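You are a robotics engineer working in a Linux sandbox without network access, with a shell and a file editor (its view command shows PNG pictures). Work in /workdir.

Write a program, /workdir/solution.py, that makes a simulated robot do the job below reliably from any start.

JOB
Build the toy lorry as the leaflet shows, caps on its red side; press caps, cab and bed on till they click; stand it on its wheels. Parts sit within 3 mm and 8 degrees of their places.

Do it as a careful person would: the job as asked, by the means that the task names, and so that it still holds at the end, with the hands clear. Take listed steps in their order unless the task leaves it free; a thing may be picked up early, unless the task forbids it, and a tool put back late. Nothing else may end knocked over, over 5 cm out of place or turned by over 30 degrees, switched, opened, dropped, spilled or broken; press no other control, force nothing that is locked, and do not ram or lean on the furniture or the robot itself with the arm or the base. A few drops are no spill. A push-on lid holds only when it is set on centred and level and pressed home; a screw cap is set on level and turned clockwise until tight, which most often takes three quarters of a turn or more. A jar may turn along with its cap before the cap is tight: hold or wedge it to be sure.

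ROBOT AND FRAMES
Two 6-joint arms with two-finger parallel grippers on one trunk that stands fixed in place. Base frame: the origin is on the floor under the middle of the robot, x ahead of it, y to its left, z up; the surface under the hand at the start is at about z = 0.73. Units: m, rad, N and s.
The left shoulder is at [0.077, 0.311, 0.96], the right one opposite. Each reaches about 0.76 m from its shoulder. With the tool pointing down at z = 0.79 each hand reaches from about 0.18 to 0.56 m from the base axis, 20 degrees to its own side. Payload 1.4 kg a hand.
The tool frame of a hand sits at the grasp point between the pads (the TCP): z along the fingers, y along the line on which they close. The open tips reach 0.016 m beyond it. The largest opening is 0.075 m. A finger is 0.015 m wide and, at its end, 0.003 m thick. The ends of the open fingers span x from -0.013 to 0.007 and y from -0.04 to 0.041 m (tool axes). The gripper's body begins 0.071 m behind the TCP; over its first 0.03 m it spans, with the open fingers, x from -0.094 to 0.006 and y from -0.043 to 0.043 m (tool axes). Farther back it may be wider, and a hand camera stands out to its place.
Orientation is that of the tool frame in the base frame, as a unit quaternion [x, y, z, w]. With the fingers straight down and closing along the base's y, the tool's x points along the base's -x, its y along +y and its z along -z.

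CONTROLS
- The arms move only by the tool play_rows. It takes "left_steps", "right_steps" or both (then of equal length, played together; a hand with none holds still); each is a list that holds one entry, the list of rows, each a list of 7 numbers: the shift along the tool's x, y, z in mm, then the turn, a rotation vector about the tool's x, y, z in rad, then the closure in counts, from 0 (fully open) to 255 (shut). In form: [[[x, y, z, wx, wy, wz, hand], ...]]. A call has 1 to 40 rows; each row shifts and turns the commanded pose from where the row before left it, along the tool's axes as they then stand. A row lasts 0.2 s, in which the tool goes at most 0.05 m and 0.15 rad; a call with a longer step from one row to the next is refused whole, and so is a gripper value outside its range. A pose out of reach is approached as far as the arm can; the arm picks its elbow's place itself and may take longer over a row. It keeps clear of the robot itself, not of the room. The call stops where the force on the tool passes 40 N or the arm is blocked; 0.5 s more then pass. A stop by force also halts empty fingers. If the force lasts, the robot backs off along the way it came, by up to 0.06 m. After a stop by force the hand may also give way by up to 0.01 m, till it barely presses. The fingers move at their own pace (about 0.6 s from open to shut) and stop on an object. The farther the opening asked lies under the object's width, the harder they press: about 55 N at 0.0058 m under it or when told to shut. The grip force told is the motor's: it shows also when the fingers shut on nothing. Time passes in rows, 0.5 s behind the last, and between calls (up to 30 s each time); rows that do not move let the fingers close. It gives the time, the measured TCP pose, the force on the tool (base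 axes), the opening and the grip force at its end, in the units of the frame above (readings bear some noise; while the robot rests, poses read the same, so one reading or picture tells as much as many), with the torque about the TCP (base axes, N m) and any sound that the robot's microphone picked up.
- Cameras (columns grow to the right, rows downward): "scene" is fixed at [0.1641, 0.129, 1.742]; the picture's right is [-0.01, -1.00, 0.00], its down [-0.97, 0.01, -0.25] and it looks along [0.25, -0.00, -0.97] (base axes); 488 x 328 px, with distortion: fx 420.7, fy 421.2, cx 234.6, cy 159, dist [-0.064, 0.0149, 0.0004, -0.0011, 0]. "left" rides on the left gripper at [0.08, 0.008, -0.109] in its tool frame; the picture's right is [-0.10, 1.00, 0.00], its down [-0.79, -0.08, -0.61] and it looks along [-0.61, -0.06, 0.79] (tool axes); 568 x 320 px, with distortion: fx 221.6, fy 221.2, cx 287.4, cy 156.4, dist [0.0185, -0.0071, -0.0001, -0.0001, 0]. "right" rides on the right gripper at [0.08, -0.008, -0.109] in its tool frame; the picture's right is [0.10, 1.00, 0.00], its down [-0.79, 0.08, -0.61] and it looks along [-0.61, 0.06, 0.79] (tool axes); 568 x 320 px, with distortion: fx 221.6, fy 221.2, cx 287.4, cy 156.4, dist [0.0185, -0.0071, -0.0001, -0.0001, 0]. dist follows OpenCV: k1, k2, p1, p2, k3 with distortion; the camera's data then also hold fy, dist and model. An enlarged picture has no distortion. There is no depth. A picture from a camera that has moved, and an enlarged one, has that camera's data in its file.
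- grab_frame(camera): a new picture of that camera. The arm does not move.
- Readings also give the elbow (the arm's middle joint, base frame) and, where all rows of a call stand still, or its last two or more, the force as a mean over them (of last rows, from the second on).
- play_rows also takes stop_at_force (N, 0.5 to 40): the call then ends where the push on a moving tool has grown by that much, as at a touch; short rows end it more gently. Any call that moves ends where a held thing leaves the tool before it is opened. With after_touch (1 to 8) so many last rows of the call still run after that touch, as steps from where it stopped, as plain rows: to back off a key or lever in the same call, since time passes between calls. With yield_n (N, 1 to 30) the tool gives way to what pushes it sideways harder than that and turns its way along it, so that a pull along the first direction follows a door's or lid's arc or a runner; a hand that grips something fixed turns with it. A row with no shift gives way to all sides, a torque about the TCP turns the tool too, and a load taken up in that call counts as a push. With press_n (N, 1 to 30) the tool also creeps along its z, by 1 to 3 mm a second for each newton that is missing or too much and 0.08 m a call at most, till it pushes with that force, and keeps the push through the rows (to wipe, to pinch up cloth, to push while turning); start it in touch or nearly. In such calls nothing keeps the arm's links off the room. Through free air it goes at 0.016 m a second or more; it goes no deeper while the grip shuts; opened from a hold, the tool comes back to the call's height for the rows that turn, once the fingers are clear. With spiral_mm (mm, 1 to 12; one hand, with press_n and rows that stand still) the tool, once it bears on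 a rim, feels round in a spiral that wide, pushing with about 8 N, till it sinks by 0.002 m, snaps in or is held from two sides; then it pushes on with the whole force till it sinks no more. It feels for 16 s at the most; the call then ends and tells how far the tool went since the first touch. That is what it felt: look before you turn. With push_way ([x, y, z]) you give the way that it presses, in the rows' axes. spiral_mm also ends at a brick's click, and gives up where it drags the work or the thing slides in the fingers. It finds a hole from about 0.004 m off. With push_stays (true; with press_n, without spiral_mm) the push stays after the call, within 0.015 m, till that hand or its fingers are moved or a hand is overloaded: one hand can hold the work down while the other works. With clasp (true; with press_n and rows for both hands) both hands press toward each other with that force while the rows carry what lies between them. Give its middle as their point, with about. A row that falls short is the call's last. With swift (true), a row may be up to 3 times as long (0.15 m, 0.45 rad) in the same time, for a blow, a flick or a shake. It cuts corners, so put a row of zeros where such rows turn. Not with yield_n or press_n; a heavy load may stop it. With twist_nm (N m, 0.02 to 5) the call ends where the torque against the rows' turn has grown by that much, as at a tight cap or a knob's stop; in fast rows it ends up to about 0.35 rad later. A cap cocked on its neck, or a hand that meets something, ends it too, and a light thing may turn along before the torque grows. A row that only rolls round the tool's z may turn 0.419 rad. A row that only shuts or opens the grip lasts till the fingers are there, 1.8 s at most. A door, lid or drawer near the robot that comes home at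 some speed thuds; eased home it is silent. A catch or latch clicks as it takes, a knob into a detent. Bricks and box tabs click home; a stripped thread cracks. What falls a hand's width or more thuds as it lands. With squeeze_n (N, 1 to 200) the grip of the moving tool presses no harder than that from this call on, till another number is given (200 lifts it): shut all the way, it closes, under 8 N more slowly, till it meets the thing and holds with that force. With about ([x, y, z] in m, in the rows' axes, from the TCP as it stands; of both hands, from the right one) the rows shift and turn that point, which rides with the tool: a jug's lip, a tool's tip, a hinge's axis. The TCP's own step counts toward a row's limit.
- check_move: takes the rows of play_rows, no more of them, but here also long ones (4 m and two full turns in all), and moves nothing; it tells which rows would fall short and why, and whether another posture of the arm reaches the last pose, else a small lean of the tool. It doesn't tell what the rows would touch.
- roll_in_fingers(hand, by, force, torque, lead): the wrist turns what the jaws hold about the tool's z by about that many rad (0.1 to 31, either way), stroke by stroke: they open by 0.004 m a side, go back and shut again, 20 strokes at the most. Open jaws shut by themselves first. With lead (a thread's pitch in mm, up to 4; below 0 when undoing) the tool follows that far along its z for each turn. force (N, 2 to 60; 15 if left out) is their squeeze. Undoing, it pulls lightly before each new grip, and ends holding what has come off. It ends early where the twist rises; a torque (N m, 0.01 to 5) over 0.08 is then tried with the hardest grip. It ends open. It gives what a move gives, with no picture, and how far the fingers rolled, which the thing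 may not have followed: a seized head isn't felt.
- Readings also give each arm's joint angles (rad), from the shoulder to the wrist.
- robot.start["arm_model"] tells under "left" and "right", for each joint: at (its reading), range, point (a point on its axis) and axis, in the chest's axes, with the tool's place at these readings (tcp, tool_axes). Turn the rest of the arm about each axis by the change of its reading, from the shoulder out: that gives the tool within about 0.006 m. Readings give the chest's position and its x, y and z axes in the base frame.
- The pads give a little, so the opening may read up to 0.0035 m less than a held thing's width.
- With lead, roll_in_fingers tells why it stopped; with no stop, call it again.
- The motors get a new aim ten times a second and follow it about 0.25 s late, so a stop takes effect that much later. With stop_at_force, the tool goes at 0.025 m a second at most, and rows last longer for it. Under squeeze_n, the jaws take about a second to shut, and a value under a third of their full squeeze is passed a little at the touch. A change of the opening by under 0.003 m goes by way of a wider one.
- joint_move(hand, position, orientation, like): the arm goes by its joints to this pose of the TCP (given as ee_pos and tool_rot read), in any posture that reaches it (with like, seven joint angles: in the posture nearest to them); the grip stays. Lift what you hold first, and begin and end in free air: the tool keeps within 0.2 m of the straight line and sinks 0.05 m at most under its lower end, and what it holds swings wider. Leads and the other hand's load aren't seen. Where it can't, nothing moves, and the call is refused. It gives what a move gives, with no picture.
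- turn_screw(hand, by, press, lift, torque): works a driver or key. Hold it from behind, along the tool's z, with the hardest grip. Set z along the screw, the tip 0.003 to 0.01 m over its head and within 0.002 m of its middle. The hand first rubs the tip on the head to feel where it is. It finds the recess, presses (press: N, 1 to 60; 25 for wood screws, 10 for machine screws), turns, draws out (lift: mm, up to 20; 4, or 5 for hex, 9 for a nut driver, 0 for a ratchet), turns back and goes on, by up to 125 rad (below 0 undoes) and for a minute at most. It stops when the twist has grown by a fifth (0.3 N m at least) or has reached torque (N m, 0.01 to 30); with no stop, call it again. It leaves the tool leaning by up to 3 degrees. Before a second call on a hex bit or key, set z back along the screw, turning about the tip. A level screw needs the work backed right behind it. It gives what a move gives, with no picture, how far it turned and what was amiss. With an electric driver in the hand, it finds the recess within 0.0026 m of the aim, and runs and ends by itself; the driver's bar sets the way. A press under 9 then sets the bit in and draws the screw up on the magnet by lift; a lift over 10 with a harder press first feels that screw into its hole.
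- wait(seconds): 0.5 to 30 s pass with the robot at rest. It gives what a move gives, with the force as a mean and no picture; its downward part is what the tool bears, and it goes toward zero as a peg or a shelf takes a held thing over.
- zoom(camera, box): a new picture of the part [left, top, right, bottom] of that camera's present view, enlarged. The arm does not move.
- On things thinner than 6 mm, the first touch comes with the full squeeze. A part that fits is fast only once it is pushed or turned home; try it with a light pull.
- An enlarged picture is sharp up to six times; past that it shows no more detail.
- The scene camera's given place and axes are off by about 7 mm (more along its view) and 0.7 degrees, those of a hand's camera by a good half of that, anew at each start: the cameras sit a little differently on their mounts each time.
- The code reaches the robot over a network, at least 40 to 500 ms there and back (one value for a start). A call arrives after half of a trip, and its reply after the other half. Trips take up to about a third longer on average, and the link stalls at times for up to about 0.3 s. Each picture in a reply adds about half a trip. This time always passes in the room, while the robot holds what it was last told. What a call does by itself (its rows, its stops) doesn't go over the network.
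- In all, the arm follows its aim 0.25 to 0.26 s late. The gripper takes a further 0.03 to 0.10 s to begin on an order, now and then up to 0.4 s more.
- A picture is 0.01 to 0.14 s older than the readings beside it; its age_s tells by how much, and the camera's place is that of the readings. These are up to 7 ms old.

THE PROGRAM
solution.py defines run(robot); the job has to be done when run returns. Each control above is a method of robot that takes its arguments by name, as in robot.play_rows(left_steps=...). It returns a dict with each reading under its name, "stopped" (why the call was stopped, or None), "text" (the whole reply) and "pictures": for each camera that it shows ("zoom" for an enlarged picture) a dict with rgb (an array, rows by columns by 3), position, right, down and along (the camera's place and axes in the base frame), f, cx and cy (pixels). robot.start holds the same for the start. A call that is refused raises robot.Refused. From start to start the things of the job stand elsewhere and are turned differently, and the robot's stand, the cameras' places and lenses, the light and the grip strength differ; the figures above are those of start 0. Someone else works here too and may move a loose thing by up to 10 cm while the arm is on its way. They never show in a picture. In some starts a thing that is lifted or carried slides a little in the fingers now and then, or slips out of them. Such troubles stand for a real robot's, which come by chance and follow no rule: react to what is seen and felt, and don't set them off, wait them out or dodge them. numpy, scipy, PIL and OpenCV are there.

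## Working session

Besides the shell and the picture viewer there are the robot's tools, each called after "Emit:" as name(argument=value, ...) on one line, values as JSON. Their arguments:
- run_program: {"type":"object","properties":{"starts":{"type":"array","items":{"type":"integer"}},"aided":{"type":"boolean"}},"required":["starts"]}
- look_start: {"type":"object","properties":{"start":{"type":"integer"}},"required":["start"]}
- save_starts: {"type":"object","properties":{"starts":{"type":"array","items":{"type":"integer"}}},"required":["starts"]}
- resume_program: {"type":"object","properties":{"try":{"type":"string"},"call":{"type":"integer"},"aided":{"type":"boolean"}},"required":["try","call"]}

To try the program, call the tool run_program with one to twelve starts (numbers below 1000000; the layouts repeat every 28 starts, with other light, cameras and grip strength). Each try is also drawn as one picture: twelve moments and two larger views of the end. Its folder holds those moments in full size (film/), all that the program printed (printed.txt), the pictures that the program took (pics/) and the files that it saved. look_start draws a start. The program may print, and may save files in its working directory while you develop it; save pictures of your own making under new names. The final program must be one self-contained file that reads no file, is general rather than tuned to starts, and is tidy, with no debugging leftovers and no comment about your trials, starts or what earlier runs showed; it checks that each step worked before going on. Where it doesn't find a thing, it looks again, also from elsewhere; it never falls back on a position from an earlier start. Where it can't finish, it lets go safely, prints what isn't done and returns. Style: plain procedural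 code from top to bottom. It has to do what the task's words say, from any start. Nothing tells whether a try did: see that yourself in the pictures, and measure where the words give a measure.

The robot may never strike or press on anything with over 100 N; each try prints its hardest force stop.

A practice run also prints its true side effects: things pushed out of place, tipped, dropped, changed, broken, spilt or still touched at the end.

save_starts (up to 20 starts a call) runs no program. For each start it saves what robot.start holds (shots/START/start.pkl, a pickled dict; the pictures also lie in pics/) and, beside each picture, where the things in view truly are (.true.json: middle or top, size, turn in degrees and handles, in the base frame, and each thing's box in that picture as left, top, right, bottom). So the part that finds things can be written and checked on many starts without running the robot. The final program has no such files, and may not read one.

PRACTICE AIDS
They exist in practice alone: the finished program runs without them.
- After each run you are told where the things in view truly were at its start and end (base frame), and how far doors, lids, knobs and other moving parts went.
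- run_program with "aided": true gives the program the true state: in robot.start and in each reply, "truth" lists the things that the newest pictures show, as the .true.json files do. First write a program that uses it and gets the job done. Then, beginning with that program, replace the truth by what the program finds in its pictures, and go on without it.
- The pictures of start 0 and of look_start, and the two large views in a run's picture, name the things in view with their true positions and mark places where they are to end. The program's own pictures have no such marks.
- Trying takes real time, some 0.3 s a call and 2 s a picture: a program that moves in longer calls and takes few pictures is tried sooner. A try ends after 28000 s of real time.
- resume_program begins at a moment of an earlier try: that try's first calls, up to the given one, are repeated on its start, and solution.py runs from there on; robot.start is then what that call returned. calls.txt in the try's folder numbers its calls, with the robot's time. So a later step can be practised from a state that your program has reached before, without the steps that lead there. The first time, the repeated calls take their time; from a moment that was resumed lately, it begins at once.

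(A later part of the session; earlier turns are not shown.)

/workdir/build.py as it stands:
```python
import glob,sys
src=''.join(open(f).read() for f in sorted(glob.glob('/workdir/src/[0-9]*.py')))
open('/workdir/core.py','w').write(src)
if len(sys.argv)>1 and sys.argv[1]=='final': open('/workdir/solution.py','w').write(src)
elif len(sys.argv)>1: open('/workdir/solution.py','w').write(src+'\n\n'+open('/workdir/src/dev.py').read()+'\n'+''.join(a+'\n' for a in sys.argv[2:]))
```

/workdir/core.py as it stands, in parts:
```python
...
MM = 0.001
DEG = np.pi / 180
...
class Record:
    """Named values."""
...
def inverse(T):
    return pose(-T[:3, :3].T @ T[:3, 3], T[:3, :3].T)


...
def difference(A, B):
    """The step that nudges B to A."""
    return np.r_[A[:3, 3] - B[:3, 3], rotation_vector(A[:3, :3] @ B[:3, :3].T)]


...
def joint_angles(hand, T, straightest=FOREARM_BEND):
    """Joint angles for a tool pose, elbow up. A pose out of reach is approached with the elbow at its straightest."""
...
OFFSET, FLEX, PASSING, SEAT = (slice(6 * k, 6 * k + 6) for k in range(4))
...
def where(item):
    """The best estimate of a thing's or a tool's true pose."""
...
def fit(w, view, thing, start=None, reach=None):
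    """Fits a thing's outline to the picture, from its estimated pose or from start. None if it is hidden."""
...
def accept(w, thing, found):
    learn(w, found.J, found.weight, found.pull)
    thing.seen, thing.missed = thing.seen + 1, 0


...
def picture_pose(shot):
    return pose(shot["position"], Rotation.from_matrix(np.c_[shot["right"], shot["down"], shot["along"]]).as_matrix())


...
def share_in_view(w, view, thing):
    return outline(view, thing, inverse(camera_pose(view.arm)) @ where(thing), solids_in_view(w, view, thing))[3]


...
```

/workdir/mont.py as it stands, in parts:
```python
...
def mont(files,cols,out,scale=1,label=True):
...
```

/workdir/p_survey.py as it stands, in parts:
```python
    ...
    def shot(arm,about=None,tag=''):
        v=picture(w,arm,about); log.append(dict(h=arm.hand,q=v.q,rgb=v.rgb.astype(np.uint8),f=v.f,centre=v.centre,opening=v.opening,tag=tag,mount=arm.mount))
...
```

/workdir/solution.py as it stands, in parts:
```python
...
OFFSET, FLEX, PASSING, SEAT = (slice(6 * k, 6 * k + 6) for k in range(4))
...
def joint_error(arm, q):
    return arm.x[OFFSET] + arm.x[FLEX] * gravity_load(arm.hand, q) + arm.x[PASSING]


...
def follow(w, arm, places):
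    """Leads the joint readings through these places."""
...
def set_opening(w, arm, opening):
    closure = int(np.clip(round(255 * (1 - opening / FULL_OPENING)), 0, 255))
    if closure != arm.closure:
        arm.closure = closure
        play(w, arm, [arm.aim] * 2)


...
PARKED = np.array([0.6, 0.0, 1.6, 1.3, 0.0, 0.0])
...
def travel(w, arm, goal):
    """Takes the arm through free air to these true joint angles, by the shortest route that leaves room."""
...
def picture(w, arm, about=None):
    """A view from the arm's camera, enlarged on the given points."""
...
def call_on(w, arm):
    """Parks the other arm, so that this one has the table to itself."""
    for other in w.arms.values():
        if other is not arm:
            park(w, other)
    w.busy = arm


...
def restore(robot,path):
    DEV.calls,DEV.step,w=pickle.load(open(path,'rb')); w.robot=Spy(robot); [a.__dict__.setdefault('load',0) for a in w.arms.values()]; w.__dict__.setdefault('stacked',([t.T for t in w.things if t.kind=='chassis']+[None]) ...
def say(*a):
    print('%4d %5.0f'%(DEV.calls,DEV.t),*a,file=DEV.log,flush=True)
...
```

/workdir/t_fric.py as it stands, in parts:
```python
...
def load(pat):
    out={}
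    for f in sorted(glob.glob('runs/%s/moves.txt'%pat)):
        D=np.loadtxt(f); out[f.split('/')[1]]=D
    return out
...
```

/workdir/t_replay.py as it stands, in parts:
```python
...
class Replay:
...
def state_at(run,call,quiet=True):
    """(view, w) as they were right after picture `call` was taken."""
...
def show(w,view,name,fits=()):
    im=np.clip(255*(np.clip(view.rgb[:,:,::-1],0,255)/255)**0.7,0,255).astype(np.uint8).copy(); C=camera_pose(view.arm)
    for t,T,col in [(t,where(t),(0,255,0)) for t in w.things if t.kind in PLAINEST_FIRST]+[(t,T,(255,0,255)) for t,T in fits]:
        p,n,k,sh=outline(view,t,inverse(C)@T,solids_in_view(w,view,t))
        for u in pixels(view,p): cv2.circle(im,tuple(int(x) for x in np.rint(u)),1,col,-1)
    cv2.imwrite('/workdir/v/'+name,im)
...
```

View /workdir/v/m.png

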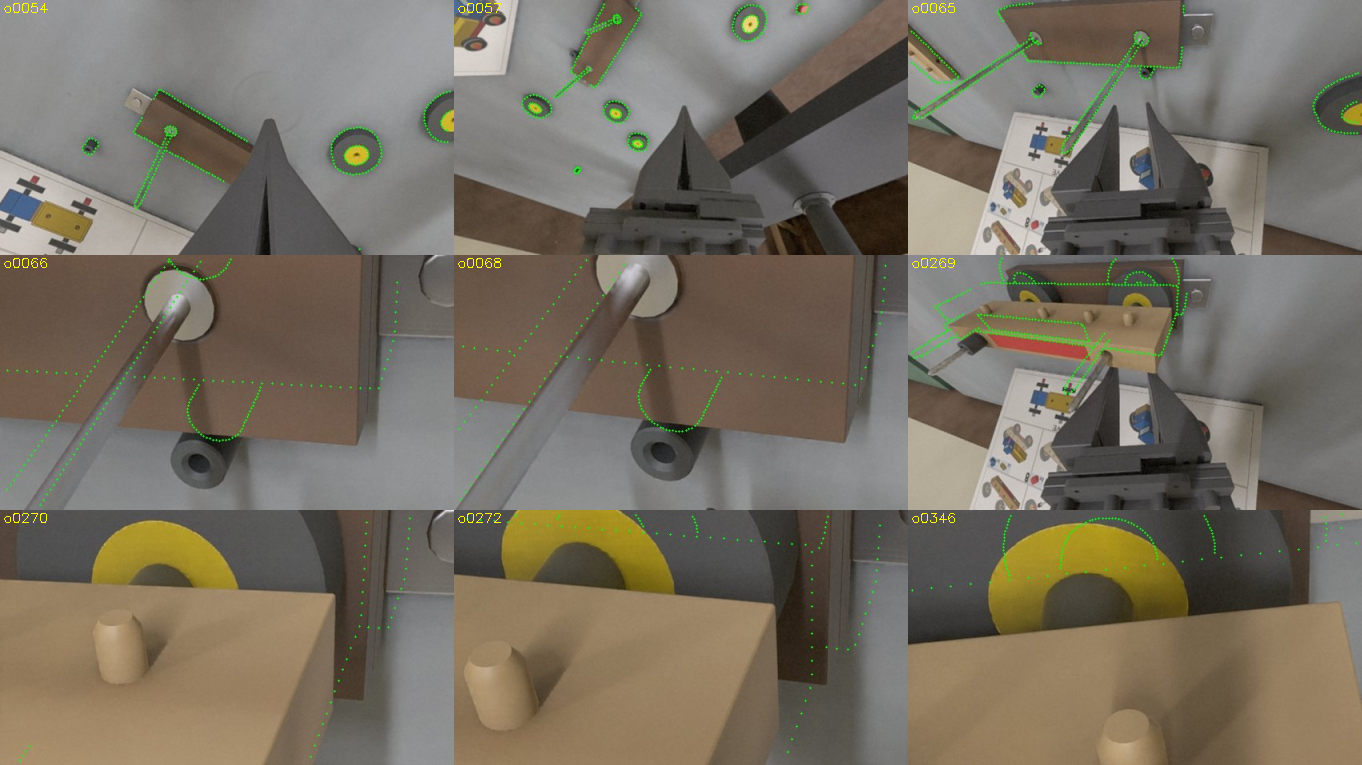

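```bash
cd /workdir && cp core.py v/core_031.py && cp src/dev.py v/dev_031.py && cat t_replay.py && cat v/grab.py && sed -n 56,72p runs/031_start23/calls.txt | cut -c1-100 && ls runs/031_start23/pics | wc -l && ls runs/031_start23/ | grep -v "^o0\|^w0"; grep -h " at lean" runs/0{25,26,27,28,31}_*/log.txt | sed 's/\[/ /; s/\]/ /' | awk '{ if ($9+0<42) print }' | cut -c1-170 | sort -k9 -n | head -70
```

```text
"""replay(run_dir, upto_call): restores the last dumped state before that call and replays the recorded replies."""
import sys,os,re,json,glob,ast,types,pickle
os.makedirs('/workdir/v/rp',exist_ok=True); os.chdir('/workdir/v/rp')
src=open(os.environ.get('CORE','/workdir/core.py')).read()+'\n'+open(os.environ.get('DEVF','/workdir/src/dev.py')).read()
exec(compile(src,'/workdir/v/dev_all.py','exec'),globals()); open('/workdir/v/dev_all.py','w').write(src)
sys.path.insert(0,'/workdir'); from mont import mont
class Stop(BaseException): pass
class Replay:
    start=None
    class Refused(Exception): pass
    def __init__(s,d,upto):
        s.d=d; s.upto=upto; s.T={}
        for m in re.finditer(r'^(\d+) (\w+) (\{.*?\}) (.*?)(?=^\d+ \w+ \{|\Z)',open(d+'/texts.txt').read(),re.S|re.M): s.T[int(m[1])]=(m[2],m[4])
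        s.names={int(l.split()[0]):l.split()[3] for l in open(d+'/calls.txt')}
        fs=sorted([f[:-5] for f in glob.glob(d+'/pics/*.json') if '/000_' not in f and 'true' not in f],key=lambda f:int(f.split('/')[-1].split('_')[0]))
        s.pics=dict(zip([n for n in sorted(s.names) if s.names[n] in('zoom','grab_frame')],fs))
    def __getattr__(s,name):
        def call(**k):
            n=DEV.calls
            if n>s.upto: raise Stop()
            if s.names[n]!=name: print('DIVERGED at',n,name,s.names[n]); raise Stop()
            if name in('zoom','grab_frame'):
                cam='zoom' if name=='zoom' else k['camera']; f=s.pics[n]
                j=json.load(open(f+'.json')); j['rgb']=cv2.imread(f+'.png')[:,:,::-1]
                return dict(text='',stopped=None,pictures={cam:j})
            text=s.T[n][1]; r=dict(text=text,stopped=None)
            for l in text.splitlines():
                if l.startswith('stopped'): r['stopped']=l
                elif ': ' in l:
                    a,b=l.split(': ',1)
                    try: r[a]=ast.literal_eval(b)
                    except Exception: pass
            return r
        return call
LAST=Record()
def _keep(v,w,arm,about=None): LAST.view=v; LAST.w=w; LAST.before=pickle.dumps((v,Record(**{**w.__dict__,'robot':None}))); 
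wrap('picture',after=_keep)
def state_at(run,call,quiet=True):
    """(view, w) as they were right after picture `call` was taken."""
    d='/workdir/runs/'+run; fs=[f for f in sorted(glob.glob(d+'/w*.pkl')) if int(f[-8:-4])<call]
    if not quiet: DEV.log=sys.stdout
    w=restore(Replay(d,call),fs[-1])
    try:
        for st in _steps()[DEV.step:]: persist(w,*st[1:])
    except Stop: pass
    return pickle.loads(LAST.before)
def show(w,view,name,fits=()):
    im=np.clip(255*(np.clip(view.rgb[:,:,::-1],0,255)/255)**0.7,0,255).astype(np.uint8).copy(); C=camera_pose(view.arm)
    for t,T,col in [(t,where(t),(0,255,0)) for t in w.things if t.kind in PLAINEST_FIRST]+[(t,T,(255,0,255)) for t,T in fits]:
        p,n,k,sh=outline(view,t,inverse(C)@T,solids_in_view(w,view,t))
        for u in pixels(view,p): cv2.circle(im,tuple(int(x) for x in np.rint(u)),1,col,-1)
    cv2.imwrite('/workdir/v/'+name,im)
def brief(f): return f and 'sup %.2f sur %.1f share %.2f n %d con %.2f'%(f.support,f.surprise,f.share,f.count,f.contrast)
def state(run,call):
    return pickle.load(open('/workdir/runs/%s/w%04d.pkl'%(run,call),'rb'))[2]
def why(w,thing,top=6):
    rows=[]
    for arm in w.arms.values():
        sc=scene_at(w,arm,thing)
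        for g in grips(thing):
            for turn in symmetries(thing.kind):
                T0=where(thing)
                if T0[2,:3]@turn[:3,:3]@T0[2,:3]<0.97: continue
                T=T0@turn@g.T; res=[]
                on=hand_spheres(round(wide_enough(g.width,SPARE_OPENING)/MM))
                for h in [0*UP,*way_out(T,height_of(thing))]:
                    Th=shifted(T,h); q=joint_angles(arm.hand,Th); room=np.minimum(q-JOINT_LOW,JOINT_HIGH-q)-[0,0,0,0,.12,0]
                    fr=freedom(sc,arm_spheres(arm.hand,q,on)); res.append((room.min()-9*(q[2]<0.25),room.argmin(),fr.min(),fr.argmin(),q))
                bad=sum(max(0.03-r[0],0)*10+max(0.35-r[2],0)*0.3 for r in res)
                rows.append((bad,arm.hand,g.cost,g.width,np.round(T[:3,2],2).tolist(),np.round(T[:2,0],1).tolist(),[(round(float(r[0]),2),int(r[1]),round(float(r[2]),2),sc.poses[r[3]][:3,3].round(2).tolist()) for r in res]))
    for r in sorted(rows,key=lambda r:r[0])[:top]: print('%.2f %s c%.0f w%.3f'%r[:4],*r[4:])
def got(run,call): return pickle.load(open('/workdir/v/st/%s_%s.pkl'%(run,call),'rb'))
# usage: grab.py run call [call...]  -> v/st/run_call.pkl
import sys
exec(open('/workdir/t_replay.py').read())
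os.makedirs('/workdir/v/st',exist_ok=True)
for c in sys.argv[2:]:
    pickle.dump(state_at(sys.argv[1],int(c)),open('/workdir/v/st/%s_%s.pkl'%(sys.argv[1],c),'wb'))
56 82.6 s play_rows
57 82.7 s zoom
58 83.5 s zoom
59 101.0 s play_rows
60 102.3 s play_rows
61 106.2 s play_rows
62 106.3 s zoom
63 106.8 s zoom
64 107.2 s zoom
65 107.6 s zoom
66 108.6 s zoom
67 111.0 s play_rows
68 111.1 s zoom
69 112.7 s play_rows
70 114.0 s play_rows
71 115.6 s play_rows
72 126.5 s play_rows
412
calls.txt
film
film.png
log.txt
moves.txt
pics
printed.txt
solution.py
texts.txt
 315   511  at lean 52 q  -38.  74.  18.  42.  -9.  -3.  | whe+0.96/0.6 spa-0.20/1.2 cap-0.00/0.0
 333   400  at lean 20 q   -13.   67.   22.   87.   20. -101.  | whe+0.97/1.2 cab+0.74/1.2 cha+0.94/0.2 jig+0.96/0.5 whe+0.88/0.4
 125   173  at lean 31 q  -25.  64.  24.  59.   0.   6.  | cab+0.36/0.9 axl+0.93/0.3 cap+1.00/0.3 spa+0.90/0.1
 265   326  at lean 29 q  -49.  64.  25.  61.   2.  -2.  | cab-0.57/2.7 whe+1.00/0.4 bed+1.00/2.5 cha+0.92/2.0 cap+1.00/0.7 spa+1.00/0.1
 355   574  at lean 39 q  -28.  67.  25.  54.  -1.   4.  | whe-0.20/1.4 whe-0.07/1.4 whe+0.99/0.3 cha-0.17/3.6 cap-0.00/0.0 spa-0.21/3.6
 370   583  at lean 21 q  -12.  78.  25.  73.  18. -24.  | jig-0.00/0.2 cha-0.13/4.5 whe-0.00/0.1 axl-0.33/1.3 spa-0.25/0.6
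 391   514  at lean 40 q   13.  78.  25.  59. -34. -54.  | cab-0.10/3.9 bed-0.17/2.1 cap-0.00/0.0
 442   630  at lean 44 q   23.  67.  25.  45.  -4. -10.  | whe+0.96/1.0 cha+0.79/1.4 whe+0.98/0.5 cap+1.00/0.6
 284   426  at lean 45 q   54.  79.  27.  29.  -3. -10.  | whe+1.00/1.3 spa+1.00/0.4 spa+1.00/0.1
 348   390  at lean 30 q  -42.  62.  27.  58.   4.   3.  | bed-0.63/3.0 cab-0.23/2.0 axl-0.27/1.8 cap-0.00/0.0
 378   492  at lean 40 q   13.  77.  27.  60. -34. -55.  | cab-0.12/1.4 bed-0.00/0.1 cha-0.00/0.8 cap-0.00/0.0
  55    75  at lean 29 q  -42.  62.  28.  58.   4.   4.  | bed-0.52/3.2 whe+0.97/1.1 cab-0.03/0.3 axl+0.70/1.2 cap-0.00/0.0
 112   153  at lean 30 q  33. 62. 28. 59.  1.  1.  | whe+0.96/0.7 axl+0.88/1.2 spa+1.00/0.5 spa+1.00/0.5 whe+1.00/0.7 spa+1.00/0.3
 294   351  at lean 30 q  -49.  62.  28.  59.   2.  -2.  | cab+0.34/1.0 whe+1.00/0.3 bed+0.90/0.7 cha+0.91/2.5 cap+1.00/0.6 spa+0.80/0.8
 434   563  at lean 30 q  33. 62. 28. 60.  0.  1.  | cap+1.00/0.3 cap+1.00/0.2 whe+1.00/0.5 cha+0.96/0.5
  53    72  at lean 45 q  -27.  65.  29.  42.   2.   4.  | whe+0.85/0.6 axl+1.00/0.9 cap+0.75/1.2 bed+1.00/1.8
  65   102  at lean 55 q  -13.  81.  29.  17.  19.   3.  | whe+1.00/1.8 jig+0.95/0.9 axl+0.87/1.3 axl+0.94/0.9
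 228   314  at lean 31 q  -25.  62.  29.  56.   1.   6.  | cab+0.31/0.4 cha+1.00/1.4 axl+0.78/0.2 cap+1.00/0.2 spa+1.00/0.2
 279   373  at lean 40 q   6. 78. 29. 32. -6. -3.  | whe+1.00/1.9
 343   528  at lean 15 q  -19.  73.  30.  69.  -3. -18.  | jig+0.75/1.8 whe-0.33/2.7 cha+0.78/4.2 whe+1.00/3.6 axl+0.72/1.2
  67    90  at lean 20 q  -26.  73.  31.  58.   3.   5.  | jig+1.00/0.6 whe+1.00/0.2 axl+0.96/0.9 axl+0.74/1.0 cap+1.00/1.0 cap+1.00/0.4
 384   589  at lean 30 q  -36.  60.  31.  54.  -2.  -3.  | cha-0.13/2.6 whe+0.97/0.5 whe-0.11/2.3 spa-0.14/0.6 cap-0.00/0.1 cap-0.00/0.0
  40    59  at lean 40 q  31. 76. 32. 34. 18. 29.  | whe+1.00/1.6 whe+1.00/1.2 axl+0.82/2.4 spa+1.00/1.0
 289   356  at lean 20 q  -34.  58.  32.  70.  -1.   0.  | bed+0.98/1.4 cha+0.95/1.7 whe+0.90/0.8 whe+1.00/0.3 spa+1.00/0.8
 310   436  at lean 30 q  38. 74. 32. 46. -5. -8.  | whe+1.00/0.6
 326   421  at lean 50 q  -42.  65.  32.  36.   3.   6.  | bed+0.98/1.9 whe+0.87/0.5 axl+0.91/0.3 cap+0.93/2.7 spa+1.00/0.6
 427   478  at lean 30 q  -42.  60.  32.  55.   4.   3.  | bed+0.96/1.3 whe+1.00/0.4 cab+0.72/3.4 cap+1.00/1.4 spa+1.00/0.5 cha+0.94/1.6
 779  1154  at lean 56 q  -18.  80.  32.  13.  -4. -30.  | spa+1.00/0.7 spa+1.00/0.9
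 123   189  at lean 30 q  60. 73. 33. 42. -1. -0.  | whe+1.00/1.0 whe+1.00/0.6 whe+1.00/0.9
 269   411  at lean 22 q  -13.  72.  33.  66.  19. -16.  | cha-0.57/6.1 axl-0.21/2.6 axl-0.49/1.2 spa-0.50/1.0
 352   544  at lean 45 q  -43.  63.  33.  34.   3.   3.  | whe+0.91/0.2 spa-0.19/2.6 cap-0.00/0.0 cap-0.00/0.0
 401   668  at lean 15 q  -19.  70.  33.  65.  -4. -19.  | cha-0.29/3.3 axl-0.24/0.6
  65   106  at lean 22 q  -13.  72.  34.  65.  19. -16.  | jig+0.87/3.4 cha+0.68/2.6 whe+1.00/2.3 axl+0.92/3.5 axl+0.91/3.6 spa-0.50/1.5 spa+1.00/1.2
 235   295  at lean 45 q  -27.  62.  34.  39.   2.   4.  | axl+0.93/0.6 cap+0.75/0.5 spa+0.88/0.8 bed+1.00/0.6
 285   437  at lean 20 q  -34.  57.  34.  68.   0.  -4.  | cab+0.68/0.6 whe+0.94/0.2 cha+0.93/1.0 cap+1.00/0.4 cap+1.00/0.3 spa+1.00/0.2
 356   529  at lean 19 q  -33.  57.  34.  69.   1.  -4.  | cab+0.51/0.4 whe+0.99/0.6 cha+0.85/0.5 cap+1.00/0.2
 512   667  at lean 20 q    0.  67.  34.  70. -19. -66.  | cab+0.93/0.6 bed+1.00/1.2 cha+0.89/0.7 whe+0.96/2.6 whe+0.89/0.8 cap+0.89/0.5 whe+0.82/0.6 cap+1.00/0.3
 130   160  at lean 46 q  -27.  62.  35.  39.   1.   4.  | axl+1.00/1.0 spa+0.89/0.4 cap+0.75/0.6 bed+1.00/0.6
 221   346  at lean 20 q  -34.  57.  35.  68.   1.  -4.  | cab+0.56/0.4 cha+0.93/1.3 axl-0.65/0.1 cap+1.00/0.5 spa+1.00/0.2
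 265   325  at lean 29 q   -11.   62.   35.   79.   29. -100.  | whe+0.81/0.8 cab+0.50/1.3 cha+0.81/0.6 jig+0.93/0.7 whe+0.98/1.4 axl+0.75/0.4 spa+0.89/0.7
 284   464  at lean 40 q  -28.  61.  35.  48.  -1.   3.  | cha+0.78/0.7 axl+0.81/0.3 spa+1.00/0.3 cap+0.92/1.0 spa+1.00/0.5
 309   469  at lean 22 q  -13.  72.  35.  66.  19. -16.  | whe-0.37/2.9 cha-0.74/5.4 whe-0.34/3.9 axl-0.51/2.9 axl-0.59/2.7 spa-0.53/1.7
 165   226  at lean 10 q  -51.  69.  36.  71.   7.  46.  | whe+0.93/1.5 cab+0.53/3.0 cha+0.99/1.6 axl+0.97/0.5 cap+1.00/1.2 spa+0.92/0.8
 208   268  at lean 40 q   26.  73.  36.  38. -24. -24.  | cha-0.41/2.2 axl+0.98/1.6 axl+0.90/0.8 spa+1.00/0.6 spa+1.00/0.6
 269   325  at lean 20 q  -33.  57.  36.  68.   1.  -2.  | cab+0.61/0.3 cha+0.94/0.7 whe+0.96/0.8 axl+0.89/0.1 cap+1.00/0.1
  64   108  at lean 20 q  -34.  56.  37.  67.   1.  -4.  | cab+0.82/0.6 whe+0.93/0.3 axl+0.75/0.7 cap+1.00/0.9 cap+1.00/0.5
 100   159  at lean 21 q  -19.  70.  37.  61.  17. -22.  | jig+0.98/1.9 axl+0.90/0.7 axl+0.89/0.6
 104   167  at lean 46 q  23. 61. 37. 37. -3. -9.  | whe+0.85/0.2 whe+1.00/0.7 axl+0.94/0.8 axl+0.81/0.5
 195   314  at lean 30 q  -36.  58.  37.  50.  -2.  -3.  | whe-0.06/0.9 cab-0.62/1.3 jig-0.08/1.1 whe-0.00/0.2 axl+0.75/2.9 axl-0.78/5.4 cap-0.00/0.0 cap-0.00/0.0
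 298   441  at lean 45 q  23. 61. 37. 37. -4. -9.  | cha+0.88/1.3 axl+0.83/0.4 axl+0.67/1.1 spa+1.00/0.2
 356   476  at lean 45 q  -7. 74. 37. 23. -5. -4.  | whe+0.96/1.4
  78   113  at lean 20 q  23. 55. 38. 66.  2.  6.  | whe+1.00/0.5 jig+1.00/0.8 bed+0.95/0.7 axl+0.88/0.3 axl+0.88/0.1 spa+1.00/0.3 spa+1.00/0.1 spa+1.00/0.1 whe+1.00/0.4 
 373   539  at lean 45 q   23.  61.  38.  36.  -4. -10.  | whe+0.84/0.2 cha+0.86/0.6 axl+0.85/0.5 spa+1.00/0.8 spa+1.00/0.3
 377   474  at lean 29 q  38. 56. 38. 56. -4. -5.  | cha+1.00/0.3 whe+0.99/0.8 cap+1.00/0.4
 401   528  at lean 20 q  23. 55. 38. 66.  1.  6.  | whe+1.00/1.0 whe+0.90/0.3 whe+1.00/0.8 bed+0.94/1.2 cap+1.00/0.5 whe+1.00/0.7 cha+0.83/0.8
 174   291  at lean 30 q  -27.  70.  39.  35.   3.   5.  | whe+0.88/1.3 jig+1.00/0.9 whe+0.97/1.2 axl+0.78/1.6 axl+0.89/1.3 spa+1.00/3.0 spa+1.00/0.8 cap+0.80/0.7 spa+1.0
 369   437  at lean 44 q  28. 60. 39. 35. -2.  0.  | whe+0.93/2.3 cha+0.80/1.1 whe+0.95/1.8 cap+1.00/0.8
 401   468  at lean 39 q  37. 58. 39. 41. -5. -4.  | whe+0.97/0.6 cha+0.78/0.7 whe+0.99/0.8 cap+1.00/0.2 cap+0.86/0.4
  40    58  at lean 40 q  -25.  71.  40.  30.  12.  16.  | whe+1.00/1.6 jig+1.00/1.0 bed+1.00/0.5 axl+0.87/0.5 axl+0.77/1.3 cap+0.90/1.1
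 179   276  at lean 46 q   23.  59.  40.  34.  -4. -10.  | whe+0.97/1.4 axl+0.91/0.5 axl+0.80/0.7 spa+1.00/0.6
 338   453  at lean 20 q  22. 54. 40. 65.  0.  6.  | whe+1.00/1.1 whe+0.90/0.2 jig+1.00/0.3 whe+1.00/0.4 bed+0.83/0.6 spa+1.00/0.3 whe+1.00/0.2 spa+1.00/0.4 cha+0.83/0.7
 341   512  at lean 20 q  -54.  68.  40.  52.   4.   6.  | cab+0.67/0.9 cap+1.00/1.4 cap+1.00/0.8
 350   406  at lean 40 q   6. 71. 40. 43. 32. 45.  | whe+0.68/1.3 jig-0.57/0.3 cha+0.87/0.8 whe+1.00/0.4 whe+0.99/1.1 cap+0.83/1.1
 309   488  at lean 40 q  -11.  70.  41.  22.   4.   5.  | spa+1.00/1.1
 416   663  at lean 39 q  30. 57. 41. 38. -1.  2.  | whe+0.97/0.6 cha+0.97/1.3 cap+0.91/0.4
 474   622  at lean 30 q  39. 55. 41. 54. -3.  1.  | cha+0.95/0.3 whe+0.99/1.6 cap+1.00/0.6
 510   599  at lean 48 q   2. 70. 41. 19.  8. 37.  | bed+0.98/2.1
 744   889  at lean 39 q  49. 57. 41. 46.  2.  2.  | cha+0.94/0.3 whe+0.97/1.1 cap+0.70/0.3
```

```bash
cd /workdir && cat > v/drift.py <<'E'
import sys,copy
exec(open('/workdir/t_replay.py').read())
run=sys.argv[1]; calls=list(map(int,sys.argv[2:]))
view0,w0=state_at(run,calls[0])
R=Replay('/workdir/runs/'+run,9999)
ims=[]
for c in calls:
    f=R.pics[c]; shot=json.load(open(f+'.json')); rgb=cv2.imread(f+'.png')[:,:,::-1]
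    w=copy.deepcopy(w0); arm=w.arms[view0.arm.hand]
    arm.q=joint_angles(arm.hand,picture_pose(shot)@inverse(arm.mount))
    view=Record(arm=arm,q=arm.q,rgb=(rgb*arm.gains).astype(np.float32),f=shot['f'],centre=np.array([shot['cx'],shot['cy']])-0.5,opening=arm.opening)
    show(w,view,'d%d.jpg'%c); ims.append('/workdir/v/d%d.jpg'%c)
    T0=where(arm); rows=arm.rows[PASSING]; w.P[rows,rows]+=0.08**2
    s=''
    for kind in ('jig','wheel','chassis','cab','bed','axle','spacer'):
        for t in [t for t in w.things if t.kind==kind]:
            if share_in_view(w,view,t)<0.4: continue
            fo=fit(w,view,t); fo=fo and fit(w,view,t,fo.pose,8)
            if fo and fo.support>0.7: accept(w,t,fo); s+=' %s%.2f'%(kind[:3],fo.support)
    d=difference(where(arm),T0)
    print(c,'age %.2f'%shot['age_s'],'q',arm.q/DEG,'shift',d[:3]/MM,'turn',d[3:]/DEG,'joints',arm.x[PASSING]/DEG,s)
mont(ims,3,'/workdir/v/m.png',0.8)
E
OMP_NUM_THREADS=1 python3 v/drift.py 031_start23 62 63 64 65 66 68; OMP_NUM_THREADS=1 python3 v/drift.py 031_start23 262 263 264 265 266 267 268 269 270; grep "^\(59\|60\|61\|67\|261\) " runs/031_start23/moves.txt | python3 -c "
import sys,numpy as np
np.set_printoptions(precision=1,suppress=True,linewidth=200)
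for l in sys.stdin:
    v=np.array(l.split(),float); q0,a0,a2,a,q,F=v[4:10],v[10:16],v[16:22],v[22:28],v[28:34],v[34:]
    print(int(v[0]),int(v[2]),'q0',q0*57.3,'a-a2',(a-a2)*57.3,'a-q',(a-q)*1e3,'q',q*57.3,F)"
```

```text
62 age 0.03 q [-12.6  71.9  34.4  66.   19.  -15.6] shift [0. 0. 0.] turn [0. 0. 0.] joints [-0.  0.  0.  0.  0. -0.] 
63 age 0.03 q [-12.6  72.2  33.9  65.6  19.  -15.6] shift [16.1 -2.4 29.7] turn [-0.8 -5.5  0.1] joints [ 0.  -4.   1.6 -3.  -0.8  0.2]  jig0.90 axl0.78 axl0.88 spa1.00 spa1.00
64 age 0.03 q [-12.6  72.1  34.3  65.1  19.  -15.6] shift [ 6.3  0.8 19.4] turn [-0.3 -3.4 -0.1] joints [ 0.1 -4.8  5.3 -3.6 -0.6  0.3]  jig0.93 axl0.86 axl0.89 spa1.00 spa1.00
65 age 0.02 q [-12.6  72.1  34.2  65.2  19.  -15.6] shift [-4.7  2.7  5. ] turn [ 0.1 -0.9 -0.3] joints [ 0.1 -5.   8.7 -4.4 -0.3  0.3]  jig0.99 axl0.92 axl0.89 spa1.00 spa1.00
66 age 0.03 q [-12.7  72.1  34.6  65.2  19.  -15.7] shift [0. 0. 0.] turn [0. 0. 0.] joints [-0.  0.  0.  0.  0. -0.] 
68 age 0.03 q [-12.5  72.5  39.3  57.7  19.5 -16.9] shift [0. 0. 0.] turn [0. 0. 0.] joints [-0.  0.  0.  0.  0. -0.] 
262 age 0.03 q [-12.5  71.5  33.2  66.2  19.  -16.4] shift [0. 0. 0.] turn [0. 0. 0.] joints [-0.  0.  0.  0.  0.  0.] 
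263 age 0.04 q [-12.5  71.7  32.6  66.1  19.  -16.4] shift [14.5 -5.5 23.8] turn [-1.4 -4.6 -0.4] joints [-0.1 -2.  -0.8 -1.8  0.   0.3]  cha0.92 axl0.95 spa1.00
264 age 0.04 q [-12.5  71.7  32.6  66.1  19.  -16.4] shift [ 4.  -5.3  9.6] turn [-0.8 -2.1 -0.6] joints [-0.4 -2.   2.1 -2.3  0.2  0.2]  cha0.83 axl0.91 spa1.00
265 age 0.03 q [-12.5  71.7  32.7  66.2  19.  -16.4] shift [-7.3 -3.  -1.5] turn [-0.   0.4 -0.6] joints [-0.5 -2.4  5.2 -2.4  0.2  0. ]  cha0.80 spa1.00
266 age 0.05 q [-12.5  71.8  33.   66.2  19.  -16.4] shift [-11.1  -1.5  -6.4] turn [-0.1  1.2 -0.8] joints [-0.4 -2.4  6.3 -2.7  0.6  0.3]  cha0.78 axl0.79 spa0.75
267 age 0.05 q [-12.5  71.8  32.9  66.2  19.  -16.4] shift [-7.5 -3.3 -5.4] turn [-0.4  0.5 -2.6] joints [-0.4 -0.7  2.7 -1.   1.1  2.1]  axl0.80 spa1.00
268 age 0.03 q [-12.5  71.8  32.9  66.2  19.  -16.4] shift [-11.2  -1.4  -6.3] turn [-0.1  1.3 -0.7] joints [-0.4 -2.4  6.3 -2.6  0.5  0.3]  cha0.79 axl0.79 spa0.75
269 age 0.05 q [-12.5  71.7  33.   66.2  19.  -16.4] shift [-11.1  -1.4  -6.3] turn [-0.1  1.2 -0.7] joints [-0.4 -2.4  6.2 -2.6  0.5  0.3]  cha0.80 axl0.77 spa0.75
270 age 0.04 q [-12.5  71.8  33.   66.2  19.  -16.4] shift [0. 0. 0.] turn [0. 0. 0.] joints [-0.  0.  0.  0.  0.  0.] 
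59 22 q0 [ 46.   32.6  64.2  79.3  -0.7 -77.3] a-a2 [-3.5 -1.5  1.2 -0.4  0.   3.7] a-q [ -2.7 -13.8  13.9 -10.3  -1.4  11.1] q [-30.5   0.5  91.4  71.3  -0.7   2.2] [ 1.7 -0.4  0.5]
60 2 q0 [39.1  1.3 91.2 80.8  1.4 -0.1] a-a2 [0. 0. 0. 0. 0. 0.] a-q [  1.4 -14.9  11.9  -6.2   5.2   6.8] q [39.1  1.3 91.2 80.8  1.4  0. ] [ 1.7 -0.4  0. ]
61 16 q0 [39.1  1.3 91.2 80.8  1.4  0. ] a-a2 [-3.2  4.4 -3.4 -1.1  1.1 -1. ] a-q [ -5.3 -16.4  30.5 -36.2   5.   -7.7] q [-12.5  71.7  35.6  65.6  19.  -15.7] [ 1.3 -1.5 -0.2]
67 6 q0 [-12.7  72.1  34.6  65.3  19.  -15.7] a-a2 [ 0.   0.3  0.3 -0.7  0.1 -0.2] a-q [  1.1   8.2  13.5 -10.3   7.4 -10.4] q [-12.5  72.4  39.7  57.4  19.5 -16.9] [-3.5  0.1  1. ]
261 7 q0 [-31.4  47.4  55.1  53.4   1.1  -2.1] a-a2 [ 3.2  3.5 -0.5 -0.5  3.1 -2.4] a-q [ -0.6  12.8  22.6 -24.3   2.9  -5.3] q [-12.5  71.2  33.6  66.2  19.1 -16.4] [ 3.3 -0.6  0.1]
```

View /workdir/v/m.png

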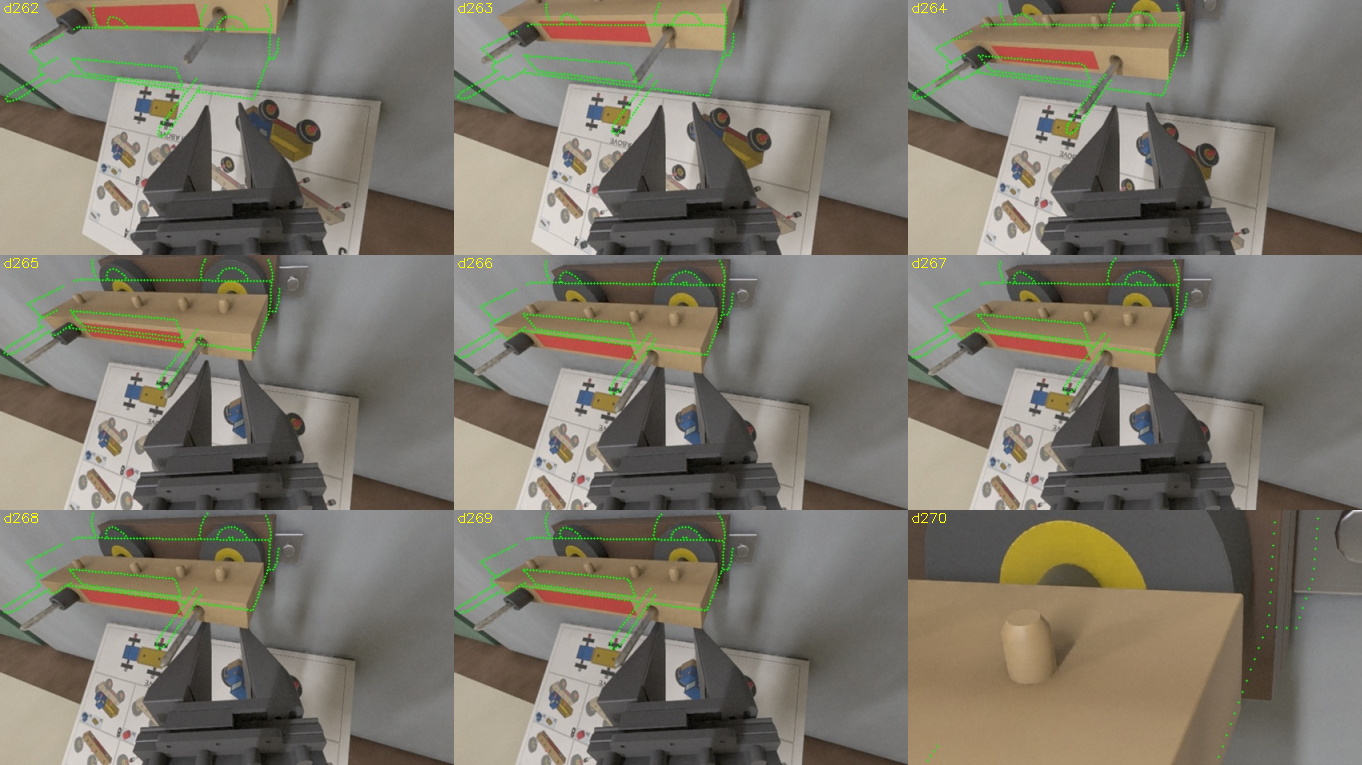

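```bash
cd /workdir && cat > v/probe2.py <<'E'
import copy
def free_fit(w,arm,tag):
    view0=picture(w,arm)
    r=w.robot; w.robot=None; view,v=copy.deepcopy((view0,w)); w.robot=r
    a=view.arm; T0=where(a); rows=a.rows[PASSING]; v.P[rows,rows]+=0.08**2; s=''
    for kind in ('wheel','jig','chassis','cab','bed','axle','spacer','cap'):
        for t in [t for t in v.things if t.kind==kind]:
            if share_in_view(v,view,t)<0.4: continue
            fo=fit(v,view,t); fo=fo and fit(v,view,t,fo.pose,8)
            if fo and fo.support>0.7: accept(v,t,fo); s+=' %s'%(kind[:3])
    d=difference(where(a),T0)
    say(tag,'q',a.q/DEG,'a-q',(arm.aim-arm.q)*1e3,'shift',d[:3]/MM,'joints',a.x[PASSING]/DEG,s)
def run(robot):
    w=restore(robot,'/workdir/runs/031_start23/w0058.pkl'); arm=w.arms['left']
    call_on(w,arm); set_opening(w,arm,0.024)
    say('offsets',arm.x[OFFSET]/DEG,'sd',np.sqrt(np.diag(w.P))[:6]/DEG,'flex',arm.x[FLEX]*1e3)
    def Q(q2,q3,tilt=172): return np.array([-12.5,q2,q3,tilt-q2-q3,19,-16])*DEG
    def post(q3): return Q(62-0.49*(q3-33),q3)
    home=PARKED.copy()
    travel(w,arm,post(70)+joint_error(arm,post(70))); free_fit(w,arm,'start'); free_fit(w,arm,'start')
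    for q3 in (60,50,44,38,33,28,25,28,33,38,44,50,60):
        follow(w,arm,list(np.linspace(arm.q,post(q3),4)[1:])); free_fit(w,arm,'sweep %d'%q3); w.robot.wait(seconds=1); free_fit(w,arm,'     ')
    for end in (Q(71.7,34),post(34),post(45),Q(66,45)):
        follow(w,arm,[post(50)]); follow(w,arm,[home]); follow(w,arm,[end])
        for k in range(6): free_fit(w,arm,'fast %d'%k)
    follow(w,arm,[post(50)]); follow(w,arm,[post(34)]); follow(w,arm,list(np.linspace(arm.q,Q(71.7,34),6)[1:]))
    for k in range(4): free_fit(w,arm,'slow %d'%k)
E
python3 build.py dev && cat v/probe2.py >> solution.py
```

```text
(no output)
```

Emit:
resume_program(try="031_start23", call=58)

```text
start 23: the program ran to its end; ended at 201 s after 100 calls; force stops 0; side effects: none; picture: runs/032_start23/film.png
truly, at the start (base frame, m): lorry chassis middle [0.489, -0.263, 0.742], turned 3.0 degrees; steel axle middle [0.5, 0.115, 0.799], turned -90.0 degrees; toy wheel middle [0.329, -0.135, 0.737], turned 101.0 degrees; short spacer middle [0.397, 0.455, 0.737], turned -79.0 degrees; toy wheel middle [0.321, 0.226, 0.737], turned 160.0 degrees; short spacer middle [0.226, 0.191, 0.737], turned -114.0 degrees; steel axle middle [0.5, 0.005, 0.799], turned -90.0 degrees; toy wheel middle [0.556, 0.288, 0.737], turned 69.0 degrees; short spacer middle [0.535, 0.113, 0.737], turned 130.0 degrees; toy wheel middle [0.411, 0.178, 0.737], turned 94.0 degrees; short spacer middle [0.579, -0.056, 0.737], turned -19.0 degrees; red cap middle [0.282, -0.205, 0.737], turned -157.0 degrees; red cap middle [0.416, -0.127, 0.737], turned 47.0 degrees; lorry cab middle [0.409, -0.429, 0.755], turned -63.0 degrees; load bed middle [0.302, -0.302, 0.744], turned 81.0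 degrees
truly, at the end (base frame, m): lorry chassis middle [0.489, -0.263, 0.742], turned 3.0 degrees; steel axle middle [0.5, 0.115, 0.799], turned -90.0 degrees; toy wheel middle [0.329, -0.135, 0.737], turned 101.0 degrees; short spacer middle [0.397, 0.455, 0.737], turned -79.0 degrees; toy wheel middle [0.321, 0.226, 0.737], turned 160.0 degrees; short spacer middle [0.226, 0.191, 0.737], turned -114.0 degrees; steel axle middle [0.5, 0.005, 0.799], turned -90.0 degrees; toy wheel middle [0.556, 0.288, 0.737], turned 69.0 degrees; short spacer middle [0.535, 0.113, 0.737], turned 130.0 degrees; toy wheel middle [0.411, 0.178, 0.737], turned 94.0 degrees; short spacer middle [0.579, -0.056, 0.737], turned -19.0 degrees; lorry cab middle [0.409, -0.429, 0.755], turned -63.0 degrees; load bed middle [0.302, -0.302, 0.744], turned 81.0 degrees; leaflet middle [0.735, 0.045, 0.863], turned -87.0 degrees
```

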